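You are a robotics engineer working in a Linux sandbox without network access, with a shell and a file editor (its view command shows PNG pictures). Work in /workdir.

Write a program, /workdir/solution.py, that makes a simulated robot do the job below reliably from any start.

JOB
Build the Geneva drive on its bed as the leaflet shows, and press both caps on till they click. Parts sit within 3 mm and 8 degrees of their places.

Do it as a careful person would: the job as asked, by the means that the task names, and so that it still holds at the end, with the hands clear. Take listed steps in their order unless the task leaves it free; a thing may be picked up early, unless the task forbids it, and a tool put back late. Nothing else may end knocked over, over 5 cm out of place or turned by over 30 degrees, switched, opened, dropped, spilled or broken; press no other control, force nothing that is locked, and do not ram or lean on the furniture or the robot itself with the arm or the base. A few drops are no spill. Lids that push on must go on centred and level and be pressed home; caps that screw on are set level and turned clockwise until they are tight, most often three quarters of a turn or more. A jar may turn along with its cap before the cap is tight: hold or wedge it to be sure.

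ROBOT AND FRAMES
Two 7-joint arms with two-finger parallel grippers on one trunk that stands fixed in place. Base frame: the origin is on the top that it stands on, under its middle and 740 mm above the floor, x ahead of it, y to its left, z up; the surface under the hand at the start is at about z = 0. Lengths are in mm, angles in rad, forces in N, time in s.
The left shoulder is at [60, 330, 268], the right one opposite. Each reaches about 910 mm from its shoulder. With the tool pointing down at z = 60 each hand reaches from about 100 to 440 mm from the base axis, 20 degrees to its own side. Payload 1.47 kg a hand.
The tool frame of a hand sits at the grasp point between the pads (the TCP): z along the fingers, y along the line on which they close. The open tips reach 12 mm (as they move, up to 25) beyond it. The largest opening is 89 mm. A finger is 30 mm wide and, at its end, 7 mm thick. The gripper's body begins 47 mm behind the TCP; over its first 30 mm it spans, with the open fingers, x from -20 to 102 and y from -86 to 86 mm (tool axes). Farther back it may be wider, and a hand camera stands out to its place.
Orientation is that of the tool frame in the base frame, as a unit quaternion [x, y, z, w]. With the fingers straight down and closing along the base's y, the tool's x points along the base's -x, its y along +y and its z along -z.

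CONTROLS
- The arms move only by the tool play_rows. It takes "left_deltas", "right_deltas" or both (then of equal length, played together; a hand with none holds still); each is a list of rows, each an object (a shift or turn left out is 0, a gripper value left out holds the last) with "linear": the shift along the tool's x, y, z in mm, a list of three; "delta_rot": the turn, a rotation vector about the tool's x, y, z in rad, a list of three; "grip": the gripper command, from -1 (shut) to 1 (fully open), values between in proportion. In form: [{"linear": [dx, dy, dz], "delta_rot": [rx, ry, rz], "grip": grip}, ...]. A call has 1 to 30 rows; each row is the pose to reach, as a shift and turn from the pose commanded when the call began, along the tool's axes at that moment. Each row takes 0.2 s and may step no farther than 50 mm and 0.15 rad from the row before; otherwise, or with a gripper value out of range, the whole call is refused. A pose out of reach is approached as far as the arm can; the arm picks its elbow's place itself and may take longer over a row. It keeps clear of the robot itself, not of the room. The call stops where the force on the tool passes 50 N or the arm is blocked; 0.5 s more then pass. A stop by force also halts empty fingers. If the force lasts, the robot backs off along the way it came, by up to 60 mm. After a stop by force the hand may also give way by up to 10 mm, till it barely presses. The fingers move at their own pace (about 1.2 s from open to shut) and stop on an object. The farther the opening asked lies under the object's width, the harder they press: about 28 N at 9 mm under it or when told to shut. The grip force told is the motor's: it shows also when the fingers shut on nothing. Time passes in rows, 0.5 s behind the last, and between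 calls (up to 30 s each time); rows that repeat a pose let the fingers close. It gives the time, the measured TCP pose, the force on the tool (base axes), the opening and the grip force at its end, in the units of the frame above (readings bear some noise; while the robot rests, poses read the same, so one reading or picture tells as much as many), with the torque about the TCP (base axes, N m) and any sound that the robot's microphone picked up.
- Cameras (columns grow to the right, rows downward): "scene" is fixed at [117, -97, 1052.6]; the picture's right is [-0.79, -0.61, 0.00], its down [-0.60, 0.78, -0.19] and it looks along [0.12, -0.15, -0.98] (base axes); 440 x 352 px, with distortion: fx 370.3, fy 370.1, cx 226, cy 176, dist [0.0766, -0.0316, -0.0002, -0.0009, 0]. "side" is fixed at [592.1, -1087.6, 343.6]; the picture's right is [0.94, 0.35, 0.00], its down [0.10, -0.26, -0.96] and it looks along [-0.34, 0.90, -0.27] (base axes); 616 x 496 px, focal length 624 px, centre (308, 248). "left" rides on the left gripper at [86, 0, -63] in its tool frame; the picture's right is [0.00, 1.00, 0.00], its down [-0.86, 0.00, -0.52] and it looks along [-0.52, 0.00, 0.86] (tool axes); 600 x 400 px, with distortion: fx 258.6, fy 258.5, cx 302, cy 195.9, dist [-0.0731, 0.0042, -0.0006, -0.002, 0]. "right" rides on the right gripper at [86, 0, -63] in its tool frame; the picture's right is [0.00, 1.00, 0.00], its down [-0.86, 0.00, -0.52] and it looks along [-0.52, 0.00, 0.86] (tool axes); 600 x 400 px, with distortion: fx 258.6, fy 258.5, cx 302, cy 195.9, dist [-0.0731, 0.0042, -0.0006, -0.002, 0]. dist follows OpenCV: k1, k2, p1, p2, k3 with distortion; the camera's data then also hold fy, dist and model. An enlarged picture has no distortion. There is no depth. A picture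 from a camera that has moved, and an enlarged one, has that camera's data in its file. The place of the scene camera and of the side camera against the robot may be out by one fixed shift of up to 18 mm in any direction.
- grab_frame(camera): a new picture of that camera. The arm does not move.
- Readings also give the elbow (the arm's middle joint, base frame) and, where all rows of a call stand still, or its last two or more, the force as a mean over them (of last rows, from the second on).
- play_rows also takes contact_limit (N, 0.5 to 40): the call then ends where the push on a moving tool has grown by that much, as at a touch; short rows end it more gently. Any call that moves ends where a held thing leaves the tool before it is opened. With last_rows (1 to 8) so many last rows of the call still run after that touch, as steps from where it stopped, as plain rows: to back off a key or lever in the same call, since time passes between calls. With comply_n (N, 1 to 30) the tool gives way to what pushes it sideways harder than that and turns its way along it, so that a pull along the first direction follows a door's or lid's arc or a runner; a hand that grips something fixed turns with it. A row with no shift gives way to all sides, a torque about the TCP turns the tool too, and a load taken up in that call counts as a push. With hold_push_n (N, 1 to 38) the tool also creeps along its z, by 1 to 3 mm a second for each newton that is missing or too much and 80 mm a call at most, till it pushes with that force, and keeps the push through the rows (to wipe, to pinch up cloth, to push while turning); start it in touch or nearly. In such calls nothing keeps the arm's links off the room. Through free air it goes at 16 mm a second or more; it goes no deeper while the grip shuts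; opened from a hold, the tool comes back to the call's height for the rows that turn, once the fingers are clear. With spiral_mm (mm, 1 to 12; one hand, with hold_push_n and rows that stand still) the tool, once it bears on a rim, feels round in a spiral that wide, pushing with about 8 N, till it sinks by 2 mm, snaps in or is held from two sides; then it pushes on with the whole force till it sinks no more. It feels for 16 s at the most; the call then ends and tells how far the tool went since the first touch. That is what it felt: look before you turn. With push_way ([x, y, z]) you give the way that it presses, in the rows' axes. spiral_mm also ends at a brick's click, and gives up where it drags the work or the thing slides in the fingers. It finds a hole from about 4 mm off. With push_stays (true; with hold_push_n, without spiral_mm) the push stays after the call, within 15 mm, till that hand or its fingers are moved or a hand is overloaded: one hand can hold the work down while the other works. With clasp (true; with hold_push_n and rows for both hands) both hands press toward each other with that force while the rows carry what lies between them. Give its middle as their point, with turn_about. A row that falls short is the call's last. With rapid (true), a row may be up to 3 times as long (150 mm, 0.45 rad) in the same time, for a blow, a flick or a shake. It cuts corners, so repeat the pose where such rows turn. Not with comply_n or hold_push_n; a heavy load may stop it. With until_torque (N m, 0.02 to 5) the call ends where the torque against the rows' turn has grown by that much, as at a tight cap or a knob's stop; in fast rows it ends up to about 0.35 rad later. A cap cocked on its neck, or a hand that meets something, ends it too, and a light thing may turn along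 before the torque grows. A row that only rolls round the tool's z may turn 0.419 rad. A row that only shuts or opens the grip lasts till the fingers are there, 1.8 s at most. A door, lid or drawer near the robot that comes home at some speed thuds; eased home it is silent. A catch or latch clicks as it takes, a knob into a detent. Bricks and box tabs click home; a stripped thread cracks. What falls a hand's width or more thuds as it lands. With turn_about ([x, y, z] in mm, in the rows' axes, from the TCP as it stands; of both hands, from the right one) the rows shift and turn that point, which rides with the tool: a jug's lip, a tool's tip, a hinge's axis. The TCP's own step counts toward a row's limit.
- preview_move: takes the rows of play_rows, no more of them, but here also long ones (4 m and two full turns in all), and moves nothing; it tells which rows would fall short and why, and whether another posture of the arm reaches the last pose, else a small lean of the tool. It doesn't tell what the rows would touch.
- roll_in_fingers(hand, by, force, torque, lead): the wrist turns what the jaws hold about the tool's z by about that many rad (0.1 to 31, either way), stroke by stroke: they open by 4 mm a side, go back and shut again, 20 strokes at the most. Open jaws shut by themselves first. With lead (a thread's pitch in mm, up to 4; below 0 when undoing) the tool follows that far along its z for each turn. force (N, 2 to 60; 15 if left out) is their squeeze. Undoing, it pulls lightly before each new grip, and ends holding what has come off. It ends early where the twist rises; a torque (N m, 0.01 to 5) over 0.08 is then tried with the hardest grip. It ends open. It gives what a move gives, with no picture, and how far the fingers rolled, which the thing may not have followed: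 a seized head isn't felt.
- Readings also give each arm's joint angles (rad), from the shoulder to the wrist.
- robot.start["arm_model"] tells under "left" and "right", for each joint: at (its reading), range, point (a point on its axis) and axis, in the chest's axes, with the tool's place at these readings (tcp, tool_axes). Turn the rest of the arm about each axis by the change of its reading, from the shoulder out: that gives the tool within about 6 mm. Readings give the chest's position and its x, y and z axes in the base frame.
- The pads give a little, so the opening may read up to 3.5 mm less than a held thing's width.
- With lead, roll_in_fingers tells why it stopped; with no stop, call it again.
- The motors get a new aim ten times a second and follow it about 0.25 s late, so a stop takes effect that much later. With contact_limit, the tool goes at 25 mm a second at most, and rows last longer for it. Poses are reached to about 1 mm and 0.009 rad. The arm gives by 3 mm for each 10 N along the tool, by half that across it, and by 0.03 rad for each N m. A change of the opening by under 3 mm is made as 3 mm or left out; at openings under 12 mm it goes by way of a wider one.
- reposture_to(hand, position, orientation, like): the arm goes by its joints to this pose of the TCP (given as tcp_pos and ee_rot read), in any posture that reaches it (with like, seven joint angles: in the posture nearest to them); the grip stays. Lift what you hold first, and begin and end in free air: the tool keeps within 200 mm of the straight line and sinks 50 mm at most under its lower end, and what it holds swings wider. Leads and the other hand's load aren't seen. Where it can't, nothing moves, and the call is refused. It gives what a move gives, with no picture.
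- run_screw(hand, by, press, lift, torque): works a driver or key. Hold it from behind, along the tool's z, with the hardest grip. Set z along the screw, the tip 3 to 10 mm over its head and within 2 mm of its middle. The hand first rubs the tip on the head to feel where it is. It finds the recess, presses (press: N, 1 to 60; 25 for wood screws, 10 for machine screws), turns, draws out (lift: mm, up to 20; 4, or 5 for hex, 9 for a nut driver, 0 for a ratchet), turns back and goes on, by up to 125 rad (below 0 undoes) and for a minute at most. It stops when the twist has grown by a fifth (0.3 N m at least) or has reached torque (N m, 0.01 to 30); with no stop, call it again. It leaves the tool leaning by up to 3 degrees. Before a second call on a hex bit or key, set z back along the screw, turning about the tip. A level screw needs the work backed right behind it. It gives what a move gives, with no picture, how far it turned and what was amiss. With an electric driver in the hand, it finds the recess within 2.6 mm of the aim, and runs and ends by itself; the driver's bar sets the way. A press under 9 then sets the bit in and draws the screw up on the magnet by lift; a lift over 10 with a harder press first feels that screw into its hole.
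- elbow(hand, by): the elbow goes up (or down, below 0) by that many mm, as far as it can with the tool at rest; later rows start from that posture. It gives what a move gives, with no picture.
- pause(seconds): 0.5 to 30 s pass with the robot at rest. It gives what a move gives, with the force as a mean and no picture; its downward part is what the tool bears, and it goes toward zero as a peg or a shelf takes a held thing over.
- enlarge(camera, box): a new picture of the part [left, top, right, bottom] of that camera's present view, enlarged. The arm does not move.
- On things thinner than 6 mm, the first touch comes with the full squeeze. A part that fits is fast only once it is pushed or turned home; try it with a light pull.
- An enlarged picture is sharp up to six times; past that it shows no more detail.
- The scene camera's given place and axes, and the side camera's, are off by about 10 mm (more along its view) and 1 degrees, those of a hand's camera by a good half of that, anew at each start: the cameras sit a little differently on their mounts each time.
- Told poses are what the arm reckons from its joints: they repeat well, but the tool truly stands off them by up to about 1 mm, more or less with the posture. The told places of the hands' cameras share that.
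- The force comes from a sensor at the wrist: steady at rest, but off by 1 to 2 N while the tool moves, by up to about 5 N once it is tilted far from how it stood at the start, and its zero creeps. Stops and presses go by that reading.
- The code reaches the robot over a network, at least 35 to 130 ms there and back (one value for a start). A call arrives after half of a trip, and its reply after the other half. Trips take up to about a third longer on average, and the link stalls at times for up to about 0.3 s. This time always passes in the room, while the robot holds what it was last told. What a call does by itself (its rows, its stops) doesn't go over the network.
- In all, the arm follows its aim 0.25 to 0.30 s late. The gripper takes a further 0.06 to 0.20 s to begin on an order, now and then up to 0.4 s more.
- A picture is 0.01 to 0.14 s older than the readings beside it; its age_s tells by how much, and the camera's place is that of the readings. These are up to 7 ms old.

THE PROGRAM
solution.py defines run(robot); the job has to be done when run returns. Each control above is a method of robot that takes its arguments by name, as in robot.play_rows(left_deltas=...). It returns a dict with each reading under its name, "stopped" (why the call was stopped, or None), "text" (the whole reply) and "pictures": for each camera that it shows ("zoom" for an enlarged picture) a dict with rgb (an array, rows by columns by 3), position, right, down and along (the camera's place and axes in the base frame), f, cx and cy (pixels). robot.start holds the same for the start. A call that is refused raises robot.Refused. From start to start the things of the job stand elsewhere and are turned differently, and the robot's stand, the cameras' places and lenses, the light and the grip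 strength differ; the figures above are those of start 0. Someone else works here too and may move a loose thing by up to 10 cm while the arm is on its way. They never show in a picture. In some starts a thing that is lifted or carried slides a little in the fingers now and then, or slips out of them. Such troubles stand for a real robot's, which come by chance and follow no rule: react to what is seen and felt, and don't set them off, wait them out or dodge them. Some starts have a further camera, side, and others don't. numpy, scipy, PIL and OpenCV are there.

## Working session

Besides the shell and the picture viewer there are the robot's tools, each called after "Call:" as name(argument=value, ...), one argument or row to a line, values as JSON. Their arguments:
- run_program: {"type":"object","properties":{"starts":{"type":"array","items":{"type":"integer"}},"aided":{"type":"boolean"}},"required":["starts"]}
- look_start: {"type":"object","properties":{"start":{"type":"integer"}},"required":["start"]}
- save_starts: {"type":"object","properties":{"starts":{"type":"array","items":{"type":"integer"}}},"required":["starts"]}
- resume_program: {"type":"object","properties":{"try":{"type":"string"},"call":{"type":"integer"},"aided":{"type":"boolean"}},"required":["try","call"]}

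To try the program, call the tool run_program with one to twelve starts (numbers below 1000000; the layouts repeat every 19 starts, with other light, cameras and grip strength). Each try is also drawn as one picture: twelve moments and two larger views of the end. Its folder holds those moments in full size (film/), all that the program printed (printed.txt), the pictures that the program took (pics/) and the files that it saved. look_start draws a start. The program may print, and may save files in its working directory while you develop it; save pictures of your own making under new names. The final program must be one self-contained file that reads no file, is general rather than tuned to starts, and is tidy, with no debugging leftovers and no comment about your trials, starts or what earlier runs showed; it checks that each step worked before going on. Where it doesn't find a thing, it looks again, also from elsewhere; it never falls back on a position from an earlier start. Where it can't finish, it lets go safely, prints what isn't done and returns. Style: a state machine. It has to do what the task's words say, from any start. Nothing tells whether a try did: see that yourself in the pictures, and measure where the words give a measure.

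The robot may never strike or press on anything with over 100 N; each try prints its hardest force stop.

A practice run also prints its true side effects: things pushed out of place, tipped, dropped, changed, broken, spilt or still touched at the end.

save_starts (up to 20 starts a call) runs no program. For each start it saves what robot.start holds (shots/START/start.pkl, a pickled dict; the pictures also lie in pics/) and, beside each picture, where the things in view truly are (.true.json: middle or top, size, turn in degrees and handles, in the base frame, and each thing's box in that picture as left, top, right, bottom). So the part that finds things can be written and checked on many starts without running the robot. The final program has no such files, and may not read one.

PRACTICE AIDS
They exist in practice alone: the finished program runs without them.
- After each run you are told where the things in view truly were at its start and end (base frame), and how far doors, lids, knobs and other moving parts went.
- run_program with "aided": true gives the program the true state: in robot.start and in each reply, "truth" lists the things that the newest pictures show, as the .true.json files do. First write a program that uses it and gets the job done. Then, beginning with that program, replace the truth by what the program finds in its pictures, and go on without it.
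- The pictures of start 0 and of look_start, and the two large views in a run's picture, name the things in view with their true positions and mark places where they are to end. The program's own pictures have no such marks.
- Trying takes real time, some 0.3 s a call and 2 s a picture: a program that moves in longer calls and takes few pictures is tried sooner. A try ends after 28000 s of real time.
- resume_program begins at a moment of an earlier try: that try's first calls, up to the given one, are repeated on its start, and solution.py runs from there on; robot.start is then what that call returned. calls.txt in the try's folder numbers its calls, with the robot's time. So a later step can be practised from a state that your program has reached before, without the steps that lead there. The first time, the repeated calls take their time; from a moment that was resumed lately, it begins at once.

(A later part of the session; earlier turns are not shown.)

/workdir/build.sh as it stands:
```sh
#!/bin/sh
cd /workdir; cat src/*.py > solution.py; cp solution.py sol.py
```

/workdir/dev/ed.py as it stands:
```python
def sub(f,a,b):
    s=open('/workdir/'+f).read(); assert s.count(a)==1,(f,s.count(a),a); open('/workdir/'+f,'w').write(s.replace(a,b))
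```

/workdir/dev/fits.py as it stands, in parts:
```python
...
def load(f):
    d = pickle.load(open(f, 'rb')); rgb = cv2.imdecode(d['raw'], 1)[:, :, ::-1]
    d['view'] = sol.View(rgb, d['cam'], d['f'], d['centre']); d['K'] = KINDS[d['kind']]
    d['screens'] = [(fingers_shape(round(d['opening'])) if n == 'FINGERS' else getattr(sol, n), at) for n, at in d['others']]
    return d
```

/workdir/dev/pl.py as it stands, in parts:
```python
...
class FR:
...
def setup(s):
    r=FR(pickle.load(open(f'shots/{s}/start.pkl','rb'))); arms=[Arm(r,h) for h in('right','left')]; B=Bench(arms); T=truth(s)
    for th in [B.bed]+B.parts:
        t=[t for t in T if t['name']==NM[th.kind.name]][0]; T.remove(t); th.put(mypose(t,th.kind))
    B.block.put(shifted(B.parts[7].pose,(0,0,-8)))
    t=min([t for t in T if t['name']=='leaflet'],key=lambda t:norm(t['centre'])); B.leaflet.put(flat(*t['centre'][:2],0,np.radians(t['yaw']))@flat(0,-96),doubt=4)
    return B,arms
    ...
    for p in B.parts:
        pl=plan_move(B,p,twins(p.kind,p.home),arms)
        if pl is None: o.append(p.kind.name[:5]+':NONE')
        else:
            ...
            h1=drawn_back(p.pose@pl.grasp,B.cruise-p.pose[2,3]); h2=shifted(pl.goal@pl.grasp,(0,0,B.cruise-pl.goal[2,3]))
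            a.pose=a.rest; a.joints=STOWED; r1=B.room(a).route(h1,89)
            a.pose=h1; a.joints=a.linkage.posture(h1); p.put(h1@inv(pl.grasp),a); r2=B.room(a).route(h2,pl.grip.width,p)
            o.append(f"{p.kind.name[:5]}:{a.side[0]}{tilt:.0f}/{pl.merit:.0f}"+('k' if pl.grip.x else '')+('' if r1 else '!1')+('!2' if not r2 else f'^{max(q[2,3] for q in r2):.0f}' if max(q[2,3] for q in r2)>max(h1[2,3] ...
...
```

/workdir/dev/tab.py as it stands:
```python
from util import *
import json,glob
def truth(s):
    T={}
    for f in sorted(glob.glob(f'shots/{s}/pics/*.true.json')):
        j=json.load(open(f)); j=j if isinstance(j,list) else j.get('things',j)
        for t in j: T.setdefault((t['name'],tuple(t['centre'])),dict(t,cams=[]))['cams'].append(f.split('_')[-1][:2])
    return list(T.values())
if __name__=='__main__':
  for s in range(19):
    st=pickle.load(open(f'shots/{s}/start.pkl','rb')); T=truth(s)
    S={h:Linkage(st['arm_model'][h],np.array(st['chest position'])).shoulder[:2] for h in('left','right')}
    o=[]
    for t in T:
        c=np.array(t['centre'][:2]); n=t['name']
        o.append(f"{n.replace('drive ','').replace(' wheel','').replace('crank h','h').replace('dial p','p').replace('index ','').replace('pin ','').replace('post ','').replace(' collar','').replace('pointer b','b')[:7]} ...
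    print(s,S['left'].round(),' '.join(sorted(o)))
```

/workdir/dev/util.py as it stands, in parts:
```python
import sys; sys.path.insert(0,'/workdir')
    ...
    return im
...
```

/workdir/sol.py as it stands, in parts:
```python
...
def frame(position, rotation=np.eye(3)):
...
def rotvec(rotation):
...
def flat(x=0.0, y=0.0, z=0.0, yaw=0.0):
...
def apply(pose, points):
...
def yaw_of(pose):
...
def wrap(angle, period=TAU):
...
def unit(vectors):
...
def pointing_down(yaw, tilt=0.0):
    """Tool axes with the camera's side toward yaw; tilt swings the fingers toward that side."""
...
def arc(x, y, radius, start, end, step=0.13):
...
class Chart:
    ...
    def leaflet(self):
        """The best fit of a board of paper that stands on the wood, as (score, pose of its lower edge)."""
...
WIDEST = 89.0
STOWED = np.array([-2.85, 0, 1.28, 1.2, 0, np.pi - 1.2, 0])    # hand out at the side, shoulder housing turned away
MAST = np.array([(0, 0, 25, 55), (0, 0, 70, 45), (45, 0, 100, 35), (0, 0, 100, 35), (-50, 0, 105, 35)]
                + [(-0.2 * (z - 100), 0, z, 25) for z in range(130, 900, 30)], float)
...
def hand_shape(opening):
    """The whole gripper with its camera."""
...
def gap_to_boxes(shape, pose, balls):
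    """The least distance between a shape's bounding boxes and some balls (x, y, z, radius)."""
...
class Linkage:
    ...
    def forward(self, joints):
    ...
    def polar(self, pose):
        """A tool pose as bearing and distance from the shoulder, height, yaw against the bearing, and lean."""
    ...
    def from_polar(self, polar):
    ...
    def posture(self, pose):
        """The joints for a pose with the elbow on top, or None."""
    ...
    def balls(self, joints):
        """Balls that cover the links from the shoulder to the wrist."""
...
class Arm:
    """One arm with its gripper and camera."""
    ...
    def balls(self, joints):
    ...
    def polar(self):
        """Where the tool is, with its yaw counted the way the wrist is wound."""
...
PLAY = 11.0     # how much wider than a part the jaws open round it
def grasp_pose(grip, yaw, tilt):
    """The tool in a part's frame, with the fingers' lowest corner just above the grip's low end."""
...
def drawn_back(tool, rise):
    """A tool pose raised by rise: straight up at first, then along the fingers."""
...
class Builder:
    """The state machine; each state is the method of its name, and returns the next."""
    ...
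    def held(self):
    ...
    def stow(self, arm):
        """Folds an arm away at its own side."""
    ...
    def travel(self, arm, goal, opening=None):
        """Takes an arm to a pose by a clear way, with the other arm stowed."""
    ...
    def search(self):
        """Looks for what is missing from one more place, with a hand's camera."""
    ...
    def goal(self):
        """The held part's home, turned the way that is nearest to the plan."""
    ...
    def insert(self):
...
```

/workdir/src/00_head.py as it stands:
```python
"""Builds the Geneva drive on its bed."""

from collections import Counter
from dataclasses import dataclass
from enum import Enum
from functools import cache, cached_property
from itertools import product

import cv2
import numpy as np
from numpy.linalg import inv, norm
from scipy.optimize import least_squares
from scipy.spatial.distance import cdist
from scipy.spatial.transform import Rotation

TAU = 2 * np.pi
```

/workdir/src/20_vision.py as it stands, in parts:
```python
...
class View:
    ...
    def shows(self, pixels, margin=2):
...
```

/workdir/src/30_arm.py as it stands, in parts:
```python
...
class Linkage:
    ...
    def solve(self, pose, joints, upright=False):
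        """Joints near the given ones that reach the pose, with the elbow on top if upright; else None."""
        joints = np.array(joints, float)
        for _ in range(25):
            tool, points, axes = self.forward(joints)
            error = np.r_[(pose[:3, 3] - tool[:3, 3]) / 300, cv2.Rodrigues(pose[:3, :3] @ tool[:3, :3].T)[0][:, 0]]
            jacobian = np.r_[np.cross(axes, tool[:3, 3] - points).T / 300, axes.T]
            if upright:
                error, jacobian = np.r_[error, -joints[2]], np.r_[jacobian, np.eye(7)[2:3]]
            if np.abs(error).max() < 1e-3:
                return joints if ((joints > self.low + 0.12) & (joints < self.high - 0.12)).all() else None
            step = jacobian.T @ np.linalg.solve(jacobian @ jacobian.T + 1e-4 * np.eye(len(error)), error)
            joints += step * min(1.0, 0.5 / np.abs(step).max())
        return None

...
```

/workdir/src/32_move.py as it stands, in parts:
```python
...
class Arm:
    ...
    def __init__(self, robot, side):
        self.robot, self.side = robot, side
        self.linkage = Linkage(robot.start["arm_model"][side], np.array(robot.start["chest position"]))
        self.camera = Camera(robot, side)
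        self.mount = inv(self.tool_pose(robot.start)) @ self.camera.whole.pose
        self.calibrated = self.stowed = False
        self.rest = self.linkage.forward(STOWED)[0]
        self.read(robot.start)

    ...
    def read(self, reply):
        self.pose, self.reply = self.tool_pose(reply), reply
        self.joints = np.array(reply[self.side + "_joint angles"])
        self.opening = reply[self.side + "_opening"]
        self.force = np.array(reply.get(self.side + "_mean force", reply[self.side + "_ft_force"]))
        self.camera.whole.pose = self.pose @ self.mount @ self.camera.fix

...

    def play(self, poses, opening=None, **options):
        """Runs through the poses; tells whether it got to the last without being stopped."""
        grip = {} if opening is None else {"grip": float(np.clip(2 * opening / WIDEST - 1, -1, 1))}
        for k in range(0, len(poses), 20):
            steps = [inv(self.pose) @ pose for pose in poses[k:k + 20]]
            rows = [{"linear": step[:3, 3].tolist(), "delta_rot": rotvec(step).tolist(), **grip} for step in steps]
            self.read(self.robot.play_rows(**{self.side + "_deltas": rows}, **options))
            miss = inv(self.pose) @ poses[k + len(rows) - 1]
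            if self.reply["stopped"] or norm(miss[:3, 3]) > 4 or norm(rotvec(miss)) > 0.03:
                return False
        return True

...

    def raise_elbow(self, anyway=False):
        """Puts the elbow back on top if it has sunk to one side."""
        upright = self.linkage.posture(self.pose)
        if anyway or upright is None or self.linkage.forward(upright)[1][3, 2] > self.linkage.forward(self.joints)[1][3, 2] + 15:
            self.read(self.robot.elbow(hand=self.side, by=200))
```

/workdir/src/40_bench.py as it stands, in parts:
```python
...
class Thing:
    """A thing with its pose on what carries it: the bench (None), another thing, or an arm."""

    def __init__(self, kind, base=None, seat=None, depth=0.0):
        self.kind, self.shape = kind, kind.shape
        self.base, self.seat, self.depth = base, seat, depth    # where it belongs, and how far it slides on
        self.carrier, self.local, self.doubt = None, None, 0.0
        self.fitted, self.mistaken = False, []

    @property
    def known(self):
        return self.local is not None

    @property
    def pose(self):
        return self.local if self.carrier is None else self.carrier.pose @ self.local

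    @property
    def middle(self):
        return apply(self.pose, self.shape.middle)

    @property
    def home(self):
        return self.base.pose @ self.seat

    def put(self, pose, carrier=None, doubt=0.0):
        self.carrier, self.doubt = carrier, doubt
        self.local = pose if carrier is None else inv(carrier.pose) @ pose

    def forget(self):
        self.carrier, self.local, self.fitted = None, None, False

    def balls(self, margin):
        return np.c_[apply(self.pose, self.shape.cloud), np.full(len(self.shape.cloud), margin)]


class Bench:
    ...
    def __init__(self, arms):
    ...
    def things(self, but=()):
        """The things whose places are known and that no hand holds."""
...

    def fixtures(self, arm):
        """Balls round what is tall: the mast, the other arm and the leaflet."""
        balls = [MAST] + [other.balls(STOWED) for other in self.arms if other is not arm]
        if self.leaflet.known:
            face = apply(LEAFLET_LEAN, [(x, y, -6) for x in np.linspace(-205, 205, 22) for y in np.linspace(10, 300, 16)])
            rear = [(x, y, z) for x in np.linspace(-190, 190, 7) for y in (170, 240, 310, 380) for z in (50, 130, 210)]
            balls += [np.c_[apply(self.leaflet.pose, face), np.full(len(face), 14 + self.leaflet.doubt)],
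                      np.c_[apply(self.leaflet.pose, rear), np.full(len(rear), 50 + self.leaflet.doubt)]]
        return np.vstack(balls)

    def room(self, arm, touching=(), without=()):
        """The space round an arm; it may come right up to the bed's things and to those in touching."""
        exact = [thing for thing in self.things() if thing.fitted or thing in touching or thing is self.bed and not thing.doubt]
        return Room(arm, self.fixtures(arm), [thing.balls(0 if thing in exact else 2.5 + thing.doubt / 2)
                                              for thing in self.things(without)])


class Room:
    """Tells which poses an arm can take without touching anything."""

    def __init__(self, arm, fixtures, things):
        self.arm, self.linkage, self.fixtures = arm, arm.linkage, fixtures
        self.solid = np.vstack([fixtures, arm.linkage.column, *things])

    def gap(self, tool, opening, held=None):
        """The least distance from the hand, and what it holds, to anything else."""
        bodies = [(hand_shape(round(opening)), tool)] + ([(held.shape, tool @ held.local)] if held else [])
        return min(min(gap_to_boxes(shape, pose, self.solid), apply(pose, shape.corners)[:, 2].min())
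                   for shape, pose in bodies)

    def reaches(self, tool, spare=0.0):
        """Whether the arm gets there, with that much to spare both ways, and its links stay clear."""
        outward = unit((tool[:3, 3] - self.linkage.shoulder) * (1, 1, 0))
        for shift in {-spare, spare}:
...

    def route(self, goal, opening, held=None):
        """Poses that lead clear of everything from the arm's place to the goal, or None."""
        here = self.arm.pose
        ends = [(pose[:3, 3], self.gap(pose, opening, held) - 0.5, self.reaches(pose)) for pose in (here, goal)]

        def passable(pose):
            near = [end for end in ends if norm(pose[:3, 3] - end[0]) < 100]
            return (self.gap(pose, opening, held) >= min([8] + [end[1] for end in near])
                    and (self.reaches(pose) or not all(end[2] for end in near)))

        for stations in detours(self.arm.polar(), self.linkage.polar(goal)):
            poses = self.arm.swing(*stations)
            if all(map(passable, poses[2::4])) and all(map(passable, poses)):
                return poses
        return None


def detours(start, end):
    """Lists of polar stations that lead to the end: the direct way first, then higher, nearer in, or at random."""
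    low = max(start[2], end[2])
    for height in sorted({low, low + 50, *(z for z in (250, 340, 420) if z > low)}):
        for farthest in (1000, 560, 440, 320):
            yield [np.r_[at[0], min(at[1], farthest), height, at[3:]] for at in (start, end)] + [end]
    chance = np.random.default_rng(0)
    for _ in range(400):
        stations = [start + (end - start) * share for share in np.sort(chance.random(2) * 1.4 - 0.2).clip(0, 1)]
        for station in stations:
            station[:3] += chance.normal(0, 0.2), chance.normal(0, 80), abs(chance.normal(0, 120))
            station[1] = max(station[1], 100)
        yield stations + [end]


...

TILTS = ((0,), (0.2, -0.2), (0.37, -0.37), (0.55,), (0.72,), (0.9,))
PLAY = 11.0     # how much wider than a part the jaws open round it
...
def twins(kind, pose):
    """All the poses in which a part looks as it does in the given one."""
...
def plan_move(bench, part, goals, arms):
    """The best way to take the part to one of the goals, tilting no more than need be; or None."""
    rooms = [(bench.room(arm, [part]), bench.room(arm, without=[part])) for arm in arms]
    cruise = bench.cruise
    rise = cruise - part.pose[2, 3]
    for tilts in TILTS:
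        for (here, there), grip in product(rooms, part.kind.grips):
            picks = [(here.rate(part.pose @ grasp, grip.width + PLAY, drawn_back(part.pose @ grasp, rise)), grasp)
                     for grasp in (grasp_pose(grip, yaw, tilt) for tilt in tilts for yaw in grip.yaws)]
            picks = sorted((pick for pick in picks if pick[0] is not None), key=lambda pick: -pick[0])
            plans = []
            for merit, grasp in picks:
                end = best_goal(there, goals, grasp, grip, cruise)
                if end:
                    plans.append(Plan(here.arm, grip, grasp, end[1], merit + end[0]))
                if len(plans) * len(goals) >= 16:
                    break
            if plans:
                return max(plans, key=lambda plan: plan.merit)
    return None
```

```bash
cd /workdir; ./build.sh; cat > dev/p_self.py <<'E'

import pickle, time
def run(robot):
    B = Builder(robot); out = []
    for arm in B.arms: B.stow(arm)
    rng = np.random.default_rng(int(robot.start["left_tcp_pos"][0]))
    for arm, other in (B.arms, B.arms[::-1]):
        start = frame((400, 0, 250), pointing_down(arm.linkage.polar(frame((400, 0, 0)))[0]))
        B.travel(arm, start, WIDEST)
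        t0 = time.time()
        for n in range(150):
            what = n % 3
            centre = [other.linkage.shoulder[:2], arm.linkage.shoulder[:2], np.zeros(2)][what]
            z = rng.choice([30, 30, 110, 110, 200, 320]); yaw = rng.uniform(-2.6, 2.6) if what != 1 else rng.uniform(-1.5, 1.5); tilt = rng.choice([0, 0, 0.2, -0.2, -0.37, 0.37])
            a = rng.uniform(-0.3, 1.7) * -np.sign(centre[1]) if what == 0 else rng.uniform(-0.5, 2.2) * -np.sign(centre[1]) if what == 1 else rng.uniform(-1.3, 1.3)
            d = np.array([np.cos(a), np.sin(a)])
            line = []
            for r in np.linspace(290, 50, 25):
                p = np.r_[centre + d * r, z]
                line.append(frame(p, pointing_down(arm.linkage.polar(frame(p))[0] + yaw, tilt)))
            s0, s1 = arm.polar(), arm.linkage.polar(line[0])
            lead = [arm.linkage.from_polar(s0 + (s1 - s0) * k / 5) for k in range(1, 5)]
            poses = lead + line
            steps = [inv(arm.pose) @ p for p in poses]
            try: r = robot.preview_move(**{arm.side + "_deltas": [{"linear": s[:3, 3].tolist(), "delta_rot": rotvec(s).tolist()} for s in steps]})
            except robot.Refused as e: r = {"refused": str(e)}
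            out.append(dict(side=arm.side, what=what, poses=poses, r={k: v for k, v in r.items() if k != "pictures"}, other=other.joints, z=z, yaw=yaw, tilt=tilt))
        print(time.time() - t0, r.get("clock"))
    pickle.dump(dict(out=out, start={k: v for k, v in robot.start.items()}), open("probe.pkl", "wb"))
E
cat sol.py dev/p_self.py > solution.py; grep -n "def stow" -A14 sol.py | head -30
```

```text
1123:    def stow(self, arm):
1124-        """Folds an arm away at its own side."""
1125-        if arm.stowed:
1126-            return
1127-        if self.bench.leaflet.known:
1128-            self.travel(arm, arm.rest, WIDEST)
1129-        else:
1130-            above = arm.polar()
1131-            above[1:3] = min(above[1], 520), 420
1132-            arm.play(arm.swing(above, arm.linkage.polar(arm.rest)), WIDEST)
1133-        arm.repose(arm.rest, STOWED)
1134-        arm.stowed = True
1135-
1136-    def travel(self, arm, goal, opening=None):
1137-        """Takes an arm to a pose by a clear way, with the other arm stowed."""
```

```bash
cd /workdir; sed -i 's/start = frame((400, 0, 250)/start = frame((400, 0, 330)/' dev/p_self.py; cat sol.py dev/p_self.py > solution.py
```

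```text
(no output)
```

Call:
run_program(
  starts=[16,18],
)

```text
start 16: the program ran to its end; ended at 99 s after 315 calls; force stops 0; side effects: none; picture: runs/017_start16/film.png
truly, at the start (base frame, mm): drive bed middle [498.0, -33.0, 38.0], turned 9.0 degrees; short collar middle [460.0, -201.0, 4.0], turned -126.0 degrees; tall collar middle [486.0, 177.0, 9.0], turned 162.0 degrees; crank wheel middle [177.0, -31.0, 22.0], turned 80.0 degrees; pin roller middle [198.0, 72.0, 5.0], turned -31.0 degrees; star wheel middle [742.0, -30.0, 17.0], turned -99.0 degrees; crank handle middle [366.0, -238.0, 20.0], turned 164.0 degrees; index dial middle [555.0, 118.0, 5.0], turned -87.0 degrees; dial pointer middle [393.0, 152.0, 34.0], turned -7.0 degrees; post cap middle [726.0, -146.0, 8.0], turned 72.0 degrees; post cap middle [614.0, -156.0, 8.0], turned -103.0 degrees; pointer block middle [392.0, 152.0, 11.0], turned -7.0 degrees; leaflet middle [531.0, 342.0, 133.0], turned 3.0 degrees
truly, at the end (base frame, mm): drive bed middle [498.0, -33.0, 38.0], turned 9.0 degrees; short collar middle [460.0, -201.0, 4.0], turned -126.0 degrees; tall collar middle [486.0, 177.0, 9.0], turned 162.0 degrees; crank wheel middle [177.0, -31.0, 22.0], turned 80.0 degrees; pin roller middle [198.0, 72.0, 5.0], turned -31.0 degrees; star wheel middle [742.0, -30.0, 17.0], turned -99.0 degrees; crank handle middle [366.0, -238.0, 20.0], turned 164.0 degrees; index dial middle [555.0, 118.0, 5.0], turned -87.0 degrees; dial pointer middle [393.0, 152.0, 34.0], turned -7.0 degrees; post cap middle [726.0, -146.0, 8.0], turned 72.0 degrees; post cap middle [614.0, -156.0, 8.0], turned -103.0 degrees; pointer block middle [392.0, 152.0,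 11.0], turned -7.0 degrees; leaflet middle [531.0, 342.0, 133.0], turned 3.0 degrees
78.22354483604431 None
87.76501607894897 None

start 18: the program ran to its end; ended at 85 s after 315 calls; force stops 0; side effects: none; picture: runs/017_start18/film.png
truly, at the start (base frame, mm): drive bed middle [400.0, 5.0, 38.0], turned 0.0 degrees; short collar middle [423.0, 104.0, 4.0], turned 113.0 degrees; tall collar middle [388.0, -164.0, 9.0], turned 96.0 degrees; crank wheel middle [175.0, 34.0, 22.0], turned 60.0 degrees; pin roller middle [346.0, -94.0, 5.0], turned 175.0 degrees; star wheel middle [602.0, 111.0, 17.0], turned 100.0 degrees; crank handle middle [364.0, -244.0, 20.0], turned 88.0 degrees; index dial middle [423.0, 195.0, 5.0], turned 94.0 degrees; dial pointer middle [328.0, 181.0, 34.0], turned -21.0 degrees; post cap middle [696.0, -31.0, 8.0], turned -65.0 degrees; post cap middle [581.0, -81.0, 8.0], turned 78.0 degrees; pointer block middle [327.0, 181.0, 11.0], turned -21.0 degrees; leaflet middle [433.0, 346.0, 133.0], turned -2.0 degrees
truly, at the end (base frame, mm): drive bed middle [400.0, 5.0, 38.0], turned 0.0 degrees; short collar middle [423.0, 104.0, 4.0], turned 113.0 degrees; tall collar middle [388.0, -164.0, 9.0], turned 96.0 degrees; crank wheel middle [175.0, 34.0, 22.0], turned 60.0 degrees; pin roller middle [346.0, -94.0, 5.0], turned 175.0 degrees; star wheel middle [602.0, 111.0, 17.0], turned 100.0 degrees; crank handle middle [364.0, -244.0, 20.0], turned 88.0 degrees; index dial middle [423.0, 195.0, 5.0], turned 94.0 degrees; dial pointer middle [328.0, 181.0, 34.0], turned -21.0 degrees; post cap middle [696.0, -31.0, 8.0], turned -65.0 degrees; post cap middle [581.0, -81.0, 8.0], turned 78.0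 degrees; pointer block middle [327.0, 181.0, 11.0], turned -21.0 degrees; leaflet middle [433.0, 346.0, 133.0], turned -2.0 degrees
77.02333879470825 None
78.75713300704956 None
```

```bash
cd /workdir; cat > dev/self1.py <<'E'
from util import *
import re, collections
D=pickle.load(open('runs/017_start16/probe.pkl','rb'))
for o in D['out'][:7]: print(o['what'], {k:v for k,v in o['r'].items()})
E
python3 dev/self1.py | cut -c1-900
```

```text
0 {'stopped': None, 'text': 'right hand would fall short: row 5, 6, 20, 21, 22, 23, 24, 25, 26, 27, 28, 29 (row 5: the arm is stretched; short by 19.0 mm and 0.035 rad; no clear posture reaches the last pose from here)', 'right hand would fall short': 'row 5, 6, 20, 21, 22, 23, 24, 25, 26, 27, 28, 29 (row 5: the arm is stretched; short by 19.0 mm and 0.035 rad; no clear posture reaches the last pose from here)'}
1 {'stopped': None, 'text': "right hand would fall short: row 25, 26, 27, 28, 29 (row 25: the arm would meet the robot's body; short by 10.0 mm and 0.0 rad; no clear posture reaches the last pose from here; it does with the tool turned by [-0.209, 0.436, -0.192] rad about the base axes)", 'right hand would fall short': "row 25, 26, 27, 28, 29 (row 25: the arm would meet the robot's body; short by 10.0 mm and 0.0 rad; no clear posture reaches the last pose from here; it does with the tool turned by [-0.209, 0.436, -0.192] rad about the base axes)"}
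2 {'stopped': None, 'text': 'right hand would fall short: row 5, 6, 7, 8, 9, 10, 11, 12, 25, 26, 27, 28, 29 (row 5: joint 4 at its end (1 is at the shoulder); short by 26.0 mm and 0.105 rad; no clear posture reaches the last pose from here)', 'right hand would fall short': 'row 5, 6, 7, 8, 9, 10, 11, 12, 25, 26, 27, 28, 29 (row 5: joint 4 at its end (1 is at the shoulder); short by 26.0 mm and 0.105 rad; no clear posture reaches the last pose from here)'}
0 {'stopped': None, 'text': 'right hand would fall short: row 3, 4, 5, 6, 7, 8, 9, 10, 11, 12, 13, 14, 15, 16, 17, 18, 19, 20, 21, 22, 23, 24, 25, 26, 27, 28, 29 (row 3: the arm is stretched; short by 12.0 mm and 0.017 rad; no clear posture reaches the last pose from here)', 'right hand would fall short': 'row 3, 4, 5, 6, 7, 8, 9, 10, 11, 12, 13, 14, 15, 16, 17, 18, 19, 20, 21, 22, 23, 24, 25, 26, 27, 28, 29 (row 3: the arm is stretched; short by 12.0 mm and 0.017 rad; no clear posture reaches the last pose from here)'}
1 {'stopped': None, 'text': "right hand would fall short: row 15, 17, 18, 19, 20, 21, 22, 23, 24, 25, 26, 27, 28, 29 (row 15: the arm would meet the robot's body; short by 6.0 mm and 0.0 rad; no clear posture reaches the last pose from here)", 'right hand would fall short': "row 15, 17, 18, 19, 20, 21, 22, 23, 24, 25, 26, 27, 28, 29 (row 15: the arm would meet the robot's body; short by 6.0 mm and 0.0 rad; no clear posture reaches the last pose from here)"}
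2 {'stopped': None, 'text': "right hand would fall short: row 24, 25, 26, 27, 28, 29 (row 24: the arm would meet the robot's body; short by 12.0 mm and 0.035 rad; no clear posture reaches the last pose from here)", 'right hand would fall short': "row 24, 25, 26, 27, 28, 29 (row 24: the arm would meet the robot's body; short by 12.0 mm and 0.035 rad; no clear posture reaches the last pose from here)"}
0 {'stopped': None, 'text': 'right hand would fall short: row 20, 21, 22, 23, 24, 25, 26, 27, 28, 29 (row 20: the arm would meet the other arm; short by 10.0 mm and 0.017 rad; no clear posture reaches the last pose from here)', 'right hand would fall short': 'row 20, 21, 22, 23, 24, 25, 26, 27, 28, 29 (row 20: the arm would meet the other arm; short by 10.0 mm and 0.017 rad; no clear posture reaches the last pose from here)'}
```

```bash
cd /workdir; cat > dev/self1.py <<'E'
from pl import *
import re, collections
rows=[]
for s in (16,18):
    D=pickle.load(open(f'runs/017_start{s}/probe.pkl','rb'))
    r=FR(D['start']); arms={h:Arm(r,h) for h in('right','left')}
    for o in D['out']:
        a=arms[o['side']]; b=arms['left' if o['side']=='right' else 'right']
        t=o['r'].get('text','')
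        m=re.search(r'fall short: row ([\d, ]+) \(row (\d+): ([^;]*);',t)
        bad=set(map(int,m[1].split(','))) if m else set()
        # last run of bad rows
        k=30
        while k-1 in bad: k-=1
        if k<=6 or k==30: continue
        why=m[3] if int(m[2])==k else '?'
        good=o['poses'][k-2]
        j=a.linkage.posture(good)
        if j is None: continue
        H=hand_shape(89)
        def g(balls):
            pts=(balls[:,None,:3]-good[:3,3])@good[:3,:3]; be=np.abs(pts-H.boxes[0])-H.boxes[1]
            d=norm(np.maximum(be,0),axis=2)+np.minimum(be.max(2),0)-balls[:,3:]; i=np.unravel_index(d.argmin(),d.shape); return d.min(),i[1],balls[i[0],2]
        L=a.linkage.balls(j)
        ob=b.balls(STOWED); tgt=[ob,a.linkage.column,MAST][o['what']]
        dd=cdist(L[12:,:3],tgt[:,:3])-L[12:,3:]-tgt[:,3]; i=np.unravel_index(dd.argmin(),dd.shape)
        rows.append((o['what'],why[:30],o['z'],np.degrees(o['yaw']),np.degrees(o['tilt']),*g(tgt),dd.min(),(i[0]+12)//4,tgt[i[1],2],o['side'][0],good,j,s))
pickle.dump(rows,open('dev/self.pkl','wb'))
for w in range(3):
    R=[r for r in rows if r[0]==w and ('meet' in r[1])]
    print(w,collections.Counter(r[1] for r in rows if r[0]==w))
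    x=np.array([(r[5],r[8]) for r in R]); print('min of both pct',np.percentile(x.min(1),[0,10,25,50,75,90,100]))
    for r in sorted(R,key=lambda r:-min(r[5],r[8]))[:14]: print('  z%d yaw%.0f tilt%.0f hand %.0f box%d z%.0f | link %.0f run%d z%.0f %s'%r[2:12])
E
python3 dev/self1.py
```

```text
0 Counter({'the arm would meet the other a': 131, "the arm would meet the robot's": 22, '?': 14})
min of both pct [ -2.31  10.41  22.6   41.78  62.62  78.44 100.03]
  z320 yaw143 tilt0 hand 100 box1 z458 | link 126 run8 z458 r
  z320 yaw-38 tilt-21 hand 96 box3 z438 | link 98 run8 z458 l
  z200 yaw-146 tilt0 hand 95 box1 z270 | link 122 run7 z458 l
  z110 yaw-129 tilt11 hand 90 box2 z210 | link 95 run8 z270 r
  z320 yaw-75 tilt11 hand 89 box8 z458 | link 119 run8 z458 r
  z320 yaw38 tilt21 hand 88 box9 z270 | link 128 run8 z458 l
  z200 yaw64 tilt0 hand 88 box3 z270 | link 152 run7 z458 r
  z320 yaw-10 tilt11 hand 87 box1 z458 | link 121 run8 z458 l
  z30 yaw-149 tilt-11 hand 85 box8 z60 | link 135 run8 z180 l
  z200 yaw21 tilt21 hand 82 box3 z270 | link 193 run8 z270 r
  z200 yaw-101 tilt21 hand 82 box8 z240 | link 154 run8 z270 l
  z110 yaw127 tilt21 hand 86 box1 z270 | link 82 run8 z270 l
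  z110 yaw-99 tilt21 hand 104 box2 z210 | link 81 run8 z418 r
  z320 yaw26 tilt-11 hand 80 box3 z418 | link 107 run8 z458 r
1 Counter({"the arm would meet the robot's": 40})
min of both pct [ 0.01  3.77  5.25 10.18 13.11 18.48 23.26]
  z320 yaw3 tilt0 hand 23 box5 z270 | link 127 run8 z270 l
  z320 yaw-33 tilt21 hand 19 box9 z270 | link 111 run8 z270 r
  z320 yaw42 tilt21 hand 19 box5 z270 | link 116 run8 z270 l
  z320 yaw10 tilt-11 hand 19 box5 z270 | link 136 run8 z270 l
  z200 yaw36 tilt-21 hand 18 box5 z180 | link 84 run8 z270 l
  z320 yaw21 tilt11 hand 18 box5 z270 | link 119 run8 z270 l
  z200 yaw-78 tilt0 hand 18 box12 z240 | link 87 run8 z270 r
  z320 yaw34 tilt11 hand 16 box5 z270 | link 123 run8 z270 l
  z200 yaw-42 tilt11 hand 14 box1 z270 | link 58 run8 z270 l
  z200 yaw52 tilt11 hand 13 box1 z270 | link 62 run8 z270 l
  z320 yaw78 tilt0 hand 13 box5 z270 | link 143 run8 z270 l
  z320 yaw-75 tilt0 hand 13 box9 z270 | link 143 run8 z270 r
  z320 yaw-73 tilt0 hand 13 box9 z270 | link 143 run8 z270 l
  z200 yaw-5 tilt0 hand 13 box2 z270 | link 62 run8 z270 l
2 Counter({"the arm would meet the robot's": 83, '?': 11, 'the arm would meet the other a': 2})
min of both pct [-44.29 -35.   -29.16 -24.28 -17.26  -9.84 147.  ]
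  z200 yaw-118 tilt11 hand 147 box3 z250 | link 161 run4 z490 l
  z110 yaw1 tilt-11 hand 161 box9 z100 | link 144 run4 z460 l
  z200 yaw87 tilt-11 hand -7 box3 z280 | link 15 run7 z430 r
  z30 yaw-64 tilt-21 hand -7 box3 z70 | link 29 run8 z280 l
  z110 yaw-41 tilt-11 hand -8 box3 z190 | link 44 run7 z340 l
  z30 yaw39 tilt-21 hand -8 box1 z100 | link 52 run8 z100 l
  z110 yaw36 tilt0 hand -9 box1 z190 | link 24 run8 z250 l
  z200 yaw127 tilt0 hand -9 box11 z220 | link 35 run8 z340 r
  z110 yaw-86 tilt0 hand -10 box3 z160 | link 61 run8 z250 l
  z110 yaw-1 tilt-11 hand -10 box8 z160 | link 45 run8 z250 r
  z110 yaw62 tilt11 hand -10 box3 z190 | link 63 run8 z250 r
  z110 yaw-112 tilt21 hand -11 box5 z100 | link 75 run8 z250 l
  z110 yaw76 tilt0 hand -11 box2 z190 | link 24 run8 z250 l
  z110 yaw114 tilt11 hand -13 box3 z190 | link 77 run6 z340 r
```

```bash
cd /workdir; cat > dev/self2.py <<'E'
from pl import *
rows=pickle.load(open('dev/self.pkl','rb'))
A={s:{h:Arm(FR(pickle.load(open(f'runs/017_start{s}/probe.pkl','rb'))['start']),h) for h in('right','left')} for s in (16,18)}
out=[]
for r in rows:
    if r[0]!=0 or 'other' not in r[1]: continue
    good,j,s=r[12:]; b=A[s]['left' if r[11]=='r' else 'right']
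    sh=b.linkage.shoulder; loc=apply(inv(good),np.r_[sh[:2],good[2,3]])
    out.append((r[2],round(r[4]),norm(loc[:2]),np.degrees(np.arctan2(loc[1],loc[0])),np.degrees(np.arctan2(abs(sh[1])-abs(good[1,3]),good[0,3]-sh[0]))))
out=np.array(out)
for z in (30,110,200,320):
    o=out[(out[:,0]==z)&(out[:,1]==0)]; o=o[np.argsort(o[:,3])]
    print(z,' '.join('%d@%d(%d)'%tuple(x[2:]) for x in o))
print(b.linkage.forward(STOWED)[1], b.rest[:3,3])
E
python3 dev/self2.py
```

```text
30 179@-169(41) 150@-152(15) 169@-116(9) 160@-95(85) 180@-47(61) 179@-32(44) 180@40(54) 180@45(68) 150@54(-1) 159@117(3) 139@134(10) 140@139(11) 150@148(21) 150@155(23) 160@166(37) 150@174(4)
110 180@-142(18) 190@-121(74) 160@-115(3) 199@-95(63) 160@-94(75) 170@-51(21) 170@-41(82) 180@10(86) 160@40(1) 180@70(12) 149@72(84) 179@79(68) 169@85(84) 180@88(34) 179@151(45) 170@166(27) 180@177(58)
200 169@-169(28) 209@-95(68) 210@-90(88) 190@-32(67) 250@7(52) 200@26(10)
320 179@-161(46) 160@-117(87) 190@-78(96) 220@19(64) 189@40(70) 200@63(36) 180@175(46)
[[  60.1  -330.    267.9 ]
 [  60.1  -330.    267.9 ]
 [  60.1  -329.98  560.93]
 [  60.2  -382.52  560.95]
 [  60.4  -673.67  757.23]
 [  60.4  -673.67  757.23]
 [  60.44 -749.76  660.24]] [  60.49 -749.77  510.44]
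```

```bash
cd /workdir
cat > /tmp/e1.py <<'E'
import sys; sys.path.insert(0,'/workdir/dev')
from ed import sub
sub('src/00_head.py','from itertools import product','from itertools import islice, product')
sub('src/32_move.py','''        self.calibrated = self.stowed = False
''','''        self.calibrated = self.stowed = self.clicked = False
        self.barred = []    # poses that the robot has refused to take
''')
sub('src/32_move.py','''        self.force = np.array(reply.get(self.side + "_mean force", reply[self.side + "_ft_force"]))
''','''        self.clicked |= "snap" in str(reply.get("heard"))
''')
sub('src/32_move.py','''    def play(self, poses, opening=None, **options):
        """Runs through the poses; tells whether it got to the last without being stopped."""
        grip = {} if opening is None else {"grip": float(np.clip(2 * opening / WIDEST - 1, -1, 1))}
        for k in range(0, len(poses), 20):
            steps = [inv(self.pose) @ pose for pose in poses[k:k + 20]]
            rows = [{"linear": step[:3, 3].tolist(), "delta_rot": rotvec(step).tolist(), **grip} for step in steps]
            self.read(self.robot.play_rows(**{self.side + "_deltas": rows}, **options))
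            miss = inv(self.pose) @ poses[k + len(rows) - 1]
''','''    def rows(self, poses, **grip):
        rows, turn = [], np.zeros(3)
        for step in inv(self.pose) @ poses:
            short = rotvec(step)
            turn = min(short, short - TAU * unit(short), key=lambda other: norm(other - turn))
            rows.append({"linear": step[:3, 3].tolist(), "delta_rot": turn.tolist(), **grip})
        return {self.side + "_deltas": rows}

    def can(self, poses):
        """Asks the robot whether it would get through the poses."""
        sample = poses[::-(len(poses) // 30 + 1)][::-1]
        return "fall short" not in self.robot.preview_move(**self.rows(sample))["text"]

    def play(self, poses, opening=None, **options):
        """Runs through the poses; tells whether it got to the last without being stopped."""
        grip = {} if opening is None else {"grip": float(np.clip(2 * opening / WIDEST - 1, -1, 1))}
        for k in range(0, len(poses), 20):
            batch = poses[k:k + 20]
            self.read(self.robot.play_rows(**self.rows(batch, **grip), **options))
            miss = inv(self.pose) @ batch[-1]
''')
sub('src/32_move.py','''    def raise_elbow(self, anyway=False):
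        """Puts the elbow back on top if it has sunk to one side."""
        upright = self.linkage.posture(self.pose)
        if anyway or upright is None or self.linkage.forward(upright)[1][3, 2] > self.linkage.forward(self.joints)[1][3, 2] + 15:
''','''    @property
    def twisted(self):
        """Whether the wrist has turned over, which costs much of the arm's reach."""
        return abs(self.joints[4]) > TAU / 4

    def raise_elbow(self):
        """Puts the elbow back on top if it has sunk to one side."""
        upright = self.linkage.posture(self.pose)
        if upright is None or self.linkage.forward(upright)[1][3, 2] > self.linkage.forward(self.joints)[1][3, 2] + 15:
''')

# bench
sub('src/40_bench.py','''        self.fitted, self.mistaken = False, []
''','''        self.fitted, self.missed_at = False, []
''')
sub('src/40_bench.py','''    def put(self, pose, carrier=None, doubt=0.0):''','''    @property
    def nominal(self):
        """Its home if what it sits on is turned just as the leaflet shows."""
        return self.base.nominal @ self.seat if self.base else self.pose

    @property
    def height(self):
        """How far it stands above its home."""
        return self.pose[2, 3] - self.home[2, 3]

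    @property
    def threaded(self):
        """Whether it is on its post, pin or hexagon, or in its socket."""
        return norm(self.pose[:2, 3] - self.home[:2, 3]) < 3 and self.height < self.depth - 1 and self.pose[2, 2] > 0.99

    @property
    def askew(self):
        """How far it is turned from the way the leaflet shows."""
        return wrap(yaw_of(self.pose) - yaw_of(self.nominal), self.kind.period) if self.kind.period else 0.0

    def put(self, pose, carrier=None, doubt=0.0):''')
sub('src/40_bench.py','''    def forget(self):
        self.carrier, self.local, self.fitted = None, None, False
''','''    def forget(self):
        self.missed_at.append(self.pose[:3, 3])
        self.carrier, self.local, self.fitted = None, None, False
''')
sub('src/40_bench.py','''        """Balls round what is tall: the mast, the other arm and the leaflet."""
        balls = [MAST] + [other.balls(STOWED) for other in self.arms if other is not arm]
''','''        """Balls round what is tall: the mast, the other arm and the leaflet."""
        balls = [MAST, self.other(arm).balls(STOWED)]
''')
sub('src/40_bench.py','''    def fixtures(self, arm):''','''    @property
    def main_arm(self):
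        return min(self.arms, key=lambda arm: norm(arm.linkage.shoulder - self.bed.middle))

    def other(self, arm):
        return self.arms[1 - self.arms.index(arm)]

    def fixtures(self, arm):''')
sub('src/40_bench.py','''        return Room(arm, self.fixtures(arm), [thing.balls(0 if thing in exact else 2.5 + thing.doubt / 2)
                                              for thing in self.things(without)])
''','''        things = [thing.balls(0 if thing in exact else 2.5 + thing.doubt / 2) for thing in self.things(without)]
        return Room(arm, self.other(arm), self.fixtures(arm), things)

    def free_places(self, part):
        """Poses for a part on bare patches of the bench, within easy reach of the arm that is nearest to the bed."""
        arm = self.main_arm
        places = np.vstack([arc(*arm.linkage.shoulder[:2], radius, -2, 2, 40 / radius) for radius in range(300, 600, 40)])
        used = cv2.convexHull(np.float32([thing.middle[:2] for thing in self.things()] + [(60, -330), (60, 330)]))
        places = places[[cv2.pointPolygonTest(used, tuple(place), True) > -30 for place in places]]
        solid = self.room(arm, without=[part]).solid
        solid = solid[solid[:, 2] < 250]
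        clear = (cdist(places, solid[:, :2]) - solid[:, 3]).min(1) - part.shape.radius
        merit = np.minimum(clear, 90) - 0.05 * norm(places - part.middle[:2], axis=1)
        return [flat(*places[k], 0, yaw) for k in np.argsort(-merit)[:8] if clear[k] > 25 for yaw in np.arange(8) * TAU / 8]
''')
sub('src/40_bench.py','''    def __init__(self, arm, fixtures, things):
        self.arm, self.linkage, self.fixtures = arm, arm.linkage, fixtures
        self.solid = np.vstack([fixtures, arm.linkage.column, *things])

    def gap(self, tool, opening, held=None):
        """The least distance from the hand, and what it holds, to anything else."""
        bodies = [(hand_shape(round(opening)), tool)] + ([(held.shape, tool @ held.local)] if held else [])
        return min(min(gap_to_boxes(shape, pose, self.solid), apply(pose, shape.corners)[:, 2].min())
                   for shape, pose in bodies)

    def reaches(self, tool, spare=0.0):
        """Whether the arm gets there, with that much to spare both ways, and its links stay clear."""
''','''    def __init__(self, arm, other, fixtures, things):
        self.arm, self.linkage, self.fixtures = arm, arm.linkage, fixtures
        self.solid = np.vstack([fixtures, arm.linkage.column, *things])
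        # The robot keeps a hand well away from the other arm, and a little from its own.
        self.guarded = np.vstack([self.solid, other.balls(STOWED) + (0, 0, 0, 70), arm.linkage.column + (0, 0, 0, 8)])

    def gap(self, tool, opening, held=None):
        """The least distance from the hand, and what it holds, to anything else."""
        bodies = [(hand_shape(round(opening)), tool, self.guarded)] + ([(held.shape, tool @ held.local, self.solid)] if held else [])
        return min(min(gap_to_boxes(shape, pose, balls), apply(pose, shape.corners)[:, 2].min()) for shape, pose, balls in bodies)

    def reaches(self, tool, spare=0.0):
        """Whether the arm gets there, with that much to spare both ways, and its links stay clear."""
        if any(norm(pose[:3, 3] - tool[:3, 3]) < 20 and norm(rotvec(inv(pose) @ tool)) < 0.15 for pose in self.arm.barred):
            return False
''')
sub('src/40_bench.py','''    def route(self, goal, opening, held=None):
        """Poses that lead clear of everything from the arm's place to the goal, or None."""''','''    def routes(self, goal, opening, held=None):
        """Lists of poses that lead clear of everything from the arm's place to the goal."""''')
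sub('src/40_bench.py','''                return poses
        return None
''','''                yield poses
''')
sub('src/40_bench.py','''        for farthest in (1000, 560, 440, 320):
            yield''','''        for farthest in [1000] + [limit for limit in (560, 440, 320) if limit < max(start[1], end[1])]:
            yield''')
sub('src/40_bench.py','TILTS = ((0,), (0.2, -0.2), (0.37, -0.37), (0.55,), (0.72,), (0.9,))','TILTS = ((0,), (0.2, -0.2), (0.37, -0.37), (0.55, -0.5), (0.72,), (0.9,))')
sub('src/40_bench.py','''    rooms = [(bench.room(arm, [part]), bench.room(arm, without=[part])) for arm in arms]
    cruise = bench.cruise
    rise = cruise - part.pose[2, 3]
    for tilts in TILTS:
        for (here, there), grip in product(rooms, part.kind.grips):
''','''    rooms = [(bench.room(arm, [part]), bench.room(arm, without=[part])) for arm in arms]
    cruise = bench.cruise
    rise = cruise - part.pose[2, 3]
    for level, choice in sorted(np.ndindex(len(TILTS), len(arms)), key=lambda pair: pair[0] + 1.5 * pair[1]):
        tilts, (here, there) = TILTS[level], rooms[choice]
        for grip in part.kind.grips:
''')
sub('dev/pl.py','''r1=B.room(a).route(h1,89)''','''r1=next(B.room(a).routes(h1,89),None)''')
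sub('dev/pl.py','''r2=B.room(a).route(h2,pl.grip.width,p)''','''r2=next(B.room(a).routes(h2,pl.grip.width,p),None)''')
sub('dev/pl.py','''        pl=plan_move(B,p,twins(p.kind,p.home),arms)
''','''        order=[B.main_arm,B.other(B.main_arm)]
        pl=plan_move(B,p,twins(p.kind,p.home),order)
        if pl is None:
            pl=plan_move(B,p,B.free_places(p),order); o.append('STAGE')
''')
E
python3 /tmp/e1.py; ./build.sh;  python3 dev/pl.py $(seq 0 18)
```

```text
0 tall :r11/13 handl:r-21/14k point:r-21/12 4s
1 short:r-21/14 rolle:r-21/11 4s
2 STAGE short:NONE crank:r-21/8 3s
3 tall :r-21/14 crank:r-21/14 handl:r-21/12k 4s
4 short:l11/16 tall :l11/14 rolle:l-11/14 star :l32/14 handl:l0/12 dial:l0/15 point:l0/14 cap:l11/14 cap:l0/15 5s
5 short:r-29/15 rolle:r-11/14 cap:r-21/13 4s
6 tall :l0/14 star :r-11/14 handl:r-11/12k dial:r-11/16 point:r-29/13 cap:r11/11 8s
7 tall :r11/14 star :r52/14 cap:r21/14 6s
8 short:l0/15 tall :l11/15 crank:l0/14 rolle:l0/13 star :r21/14 handl:l0/11 dial:l0/15 point:l0/14 cap:l0/14 cap:l0/15 4s
9 rolle:l0/13 star :r-11/14 point:r0/7 3s
10 short:l0/15 tall :l0/14 crank:l0/12 rolle:l11/14 star :l0/14 handl:l0/13 dial:l0/15 point:l0/12 cap:l0/14 cap:l0/15 3s
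11 short:l0/15 tall :l11/15 crank:l0/14 rolle:l0/13 star :l52/14 handl:l0/12 dial:l0/15 point:l0/12 cap:l0/15 5s
12 short:r-11/16 STAGE rolle:NONE cap:r-21/14 cap:r-11/15 3s
13 crank:r-29/14 rolle:r-11/14 handl:r11/12 5s
14 crank:r-21/11^192 handl:r-11/11 point:r-11/13 3s
15 tall :r11/14 crank:r-11/11 handl:r32/11k cap:r21/14 cap:r11/14 4s
16 star :r11/14 3s
17 star :r41/14 4s
18 short:l0/15 tall :l0/15 crank:l0/14 rolle:l0/13 star :l0/14 handl:l0/14 dial:l0/15 point:l0/14 cap:l11/14 cap:l0/15 3s
```

```bash
cd /workdir; cat > dev/pl3.py <<'E'
from pl import *
for s,k in ((2,0),(12,3)):
    B,arms=setup(s); p=B.parts[k]; a=arms[0]; R=B.room(a,[p]); g=p.kind.grips[0]
    print(s,p.middle,norm(p.middle[:2]-a.linkage.shoulder[:2]))
    bearing=a.linkage.polar(frame(p.middle))[0]
    for tilt in (-0.2,-0.3,-0.37,-0.44,-0.5,-0.56,-0.62):
      for dy in (0,):
        t=p.pose@grasp_pose(g,bearing-yaw_of(p.pose)+dy,tilt); ab=drawn_back(t,B.cruise)
        H=hand_shape(round(g.width+PLAY))
        print('  ',tilt,dy,'gap %.1f'%R.gap(t,g.width+PLAY),'own %.1f'%gap_to_boxes(H,t,a.linkage.column),'floor %.1f'%apply(t,H.corners)[:,2].min(),'reach',[R.reaches(t,x) for x in (0,6,12)],R.reaches(ab,12),a.linkage.posture(t))
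print(a.linkage.low,a.linkage.high)
E
python3 dev/pl3.py
```

```text
2 [ 158. -332.    4.] 97.91843544501721
   -0.2 0 gap -8.9 own -0.9 floor 2.2 reach [False, False, False] False None
   -0.3 0 gap -2.6 own 5.4 floor 2.2 reach [False, False, False] False None
   -0.37 0 gap 2.1 own 11.7 floor 2.1 reach [False, False, False] True None
   -0.44 0 gap 2.1 own 16.8 floor 2.1 reach [False, False, False] True None
   -0.5 0 gap 2.1 own 17.2 floor 2.1 reach [False, False, False] True None
   -0.56 0 gap 2.1 own 17.9 floor 2.1 reach [True, False, False] True [-0.02 -0.31  0.    3.04 -0.    0.97 -0.  ]
   -0.62 0 gap 2.1 own 18.8 floor 2.1 reach [True, True, True] True [-0.02 -0.22  0.    2.99 -0.    1.   -0.  ]
12 [  86. -215.    5.] 117.84926813519037
   -0.2 0 gap 2.5 own 20.1 floor 2.5 reach [False, False, False] False None
   -0.3 0 gap 2.5 own 26.2 floor 2.5 reach [False, False, False] True None
   -0.37 0 gap 2.5 own 30.0 floor 2.5 reach [False, False, False] True None
   -0.44 0 gap 2.5 own 30.0 floor 2.5 reach [False, False, False] True None
   -0.5 0 gap 2.5 own 30.0 floor 2.5 reach [True, False, False] True [ 1.35 -0.32  0.    3.02 -0.    0.93 -0.  ]
   -0.56 0 gap 2.5 own 30.0 floor 2.5 reach [True, True, True] True [ 1.35 -0.23  0.    2.97 -0.    0.97 -0.  ]
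   -0.62 0 gap 2.5 own 30.0 floor 2.5 reach [True, True, True] True [ 1.35 -0.16  0.    2.92 -0.    1.   -0.  ]
[-3.05 -2.02 -3.05 -0.05 -3.05 -1.66 -3.05] [3.05 2.06 3.05 3.16 3.05 3.11 3.05]
```

```bash
cd /workdir; cat > /tmp/e2.py <<'E'
import sys; sys.path.insert(0,'/workdir/dev')
from ed import sub
sub('src/30_arm.py','(joints > self.low + 0.12) & (joints < self.high - 0.12)','(joints > self.low + 0.06) & (joints < self.high - 0.06)')
sub('src/40_bench.py','(0.55, -0.5), (0.72,), (0.9,))','(0.55, -0.5), (0.72, -0.58), (0.9,))')
E
python3 /tmp/e2.py; ./build.sh;  python3 dev/pl.py 2 5 6 12 13 15; grep -n "h fit.*crank" runs/016_start7/log.txt | head; grep "fit.* crank" runs/016_start7/log.txt | cut -c1-170
```

```text
2 short:r-33/15 crank:r-21/8 4s
5 short:r-29/15 cap:r-21/13 4s
6 tall :r-11/14 star :r-11/14 handl:r11/13k dial:r-11/16 point:r-21/13 cap:r11/12 8s
12 short:r-11/16 rolle:r-29/10 cap:r-11/14 cap:r-11/15 4s
13 crank:r-21/14 4s
15 tall :r11/14 crank:r-11/11 handl:r32/12k cap:r21/14 cap:r11/14 5s
 227.8 #128   fit34 crank wheel 0.69 n=1261 moved [ 2.1  2.3 -0.1] [ 0.2 -0.  -2.9] err [ 0.1 -0.5 -0.6] 0.4 tilt 0 0.8s
 234.3 #131   fit35 crank wheel 0.71 n=1073 moved [-0.  -0.3  0.3] [ 0. -0. -0.] err [ 0.  -0.8 -0.3] 0.4 tilt 0 0.1s
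 241.7 #136   fit36 crank wheel 0.75 n=1055 moved [-1.1  0.6 -0.1] [-0.1 -0.   0. ] err [-0.9 -1.2 -0. ] -0.2 tilt 1 0.1s
 243.9 #140   fit38 crank wheel 0.74 n=1064 moved [ 0.2 -0.  -0.1] [-0.1 -0.1 -0.1] err [-0.8 -1.   0.3] 0.3 tilt 0 0.1s
 259.5 #150   fit41 crank wheel 0.78 n=1424 moved [-0.4  0.7 -0.7] [ 0.2  0.  -0.4] err [-1.  -0.6 -0.4] -0.1 tilt 0 0.1s
 274.3 #162   fit46 crank wheel 0.71 n=1148 moved [-0.3  0.8 -0.5] [-0.1  0.2 -0.1] err [-1.3 -0.4 -0.6] -0.2 tilt 0 0.2s
 278.8 #167   fit49 crank wheel 0.66 n=612 moved [ 0.1  5.5 -0. ] [ 0.1 -0.  -9.8] err [-1.2 -0.4 -0.4] -10.0 tilt 0 0.2s
 305.4 #176   fit52 crank wheel 0.63 n=1135 moved [-0.1 -5.1  0.3] [-0.1  0.   9.1] err [-1.1 -0.9 -0.4] -9.8 tilt 0 0.2s
 309.2 #181   fit55 crank wheel 0.71 n=678 moved [ 0.2  0.  -0.2] [ 0.2 -0.1 10. ] err [-1.2 -0.9 -0.2] 0.1 tilt 0 0.2s
 320.9 #189   fit57 crank wheel 0.75 n=1353 moved [ 0.  -0.3 -0.2] [ 0.1 -0.   0.1] err [-0.9 -0.4 -0.5] 0.3 tilt 0 0.3s
 403.9 #235   fit71 crank wheel 0.81 n=928 moved [-0.1 -0.1 -0.2] [ 0.  -0.1  0.1] err [-0.6  0.1 -0.9] 0.3 tilt 0 0.3s
 406.9 #240   fit74 crank wheel 0.81 n=799 moved [0.2 0.  0.1] [-0.1  0.2  0.1] err [-0.7  0.2 -1. ] 0.3 tilt 0 0.2s
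 418.0 #248   fit76 crank wheel 0.78 n=961 moved [-0.1 -0.  -0.1] [ 0.  -0.2 -0.2] err [-0.8  0.1 -0.9] 0.3 tilt 0 0.3s
```

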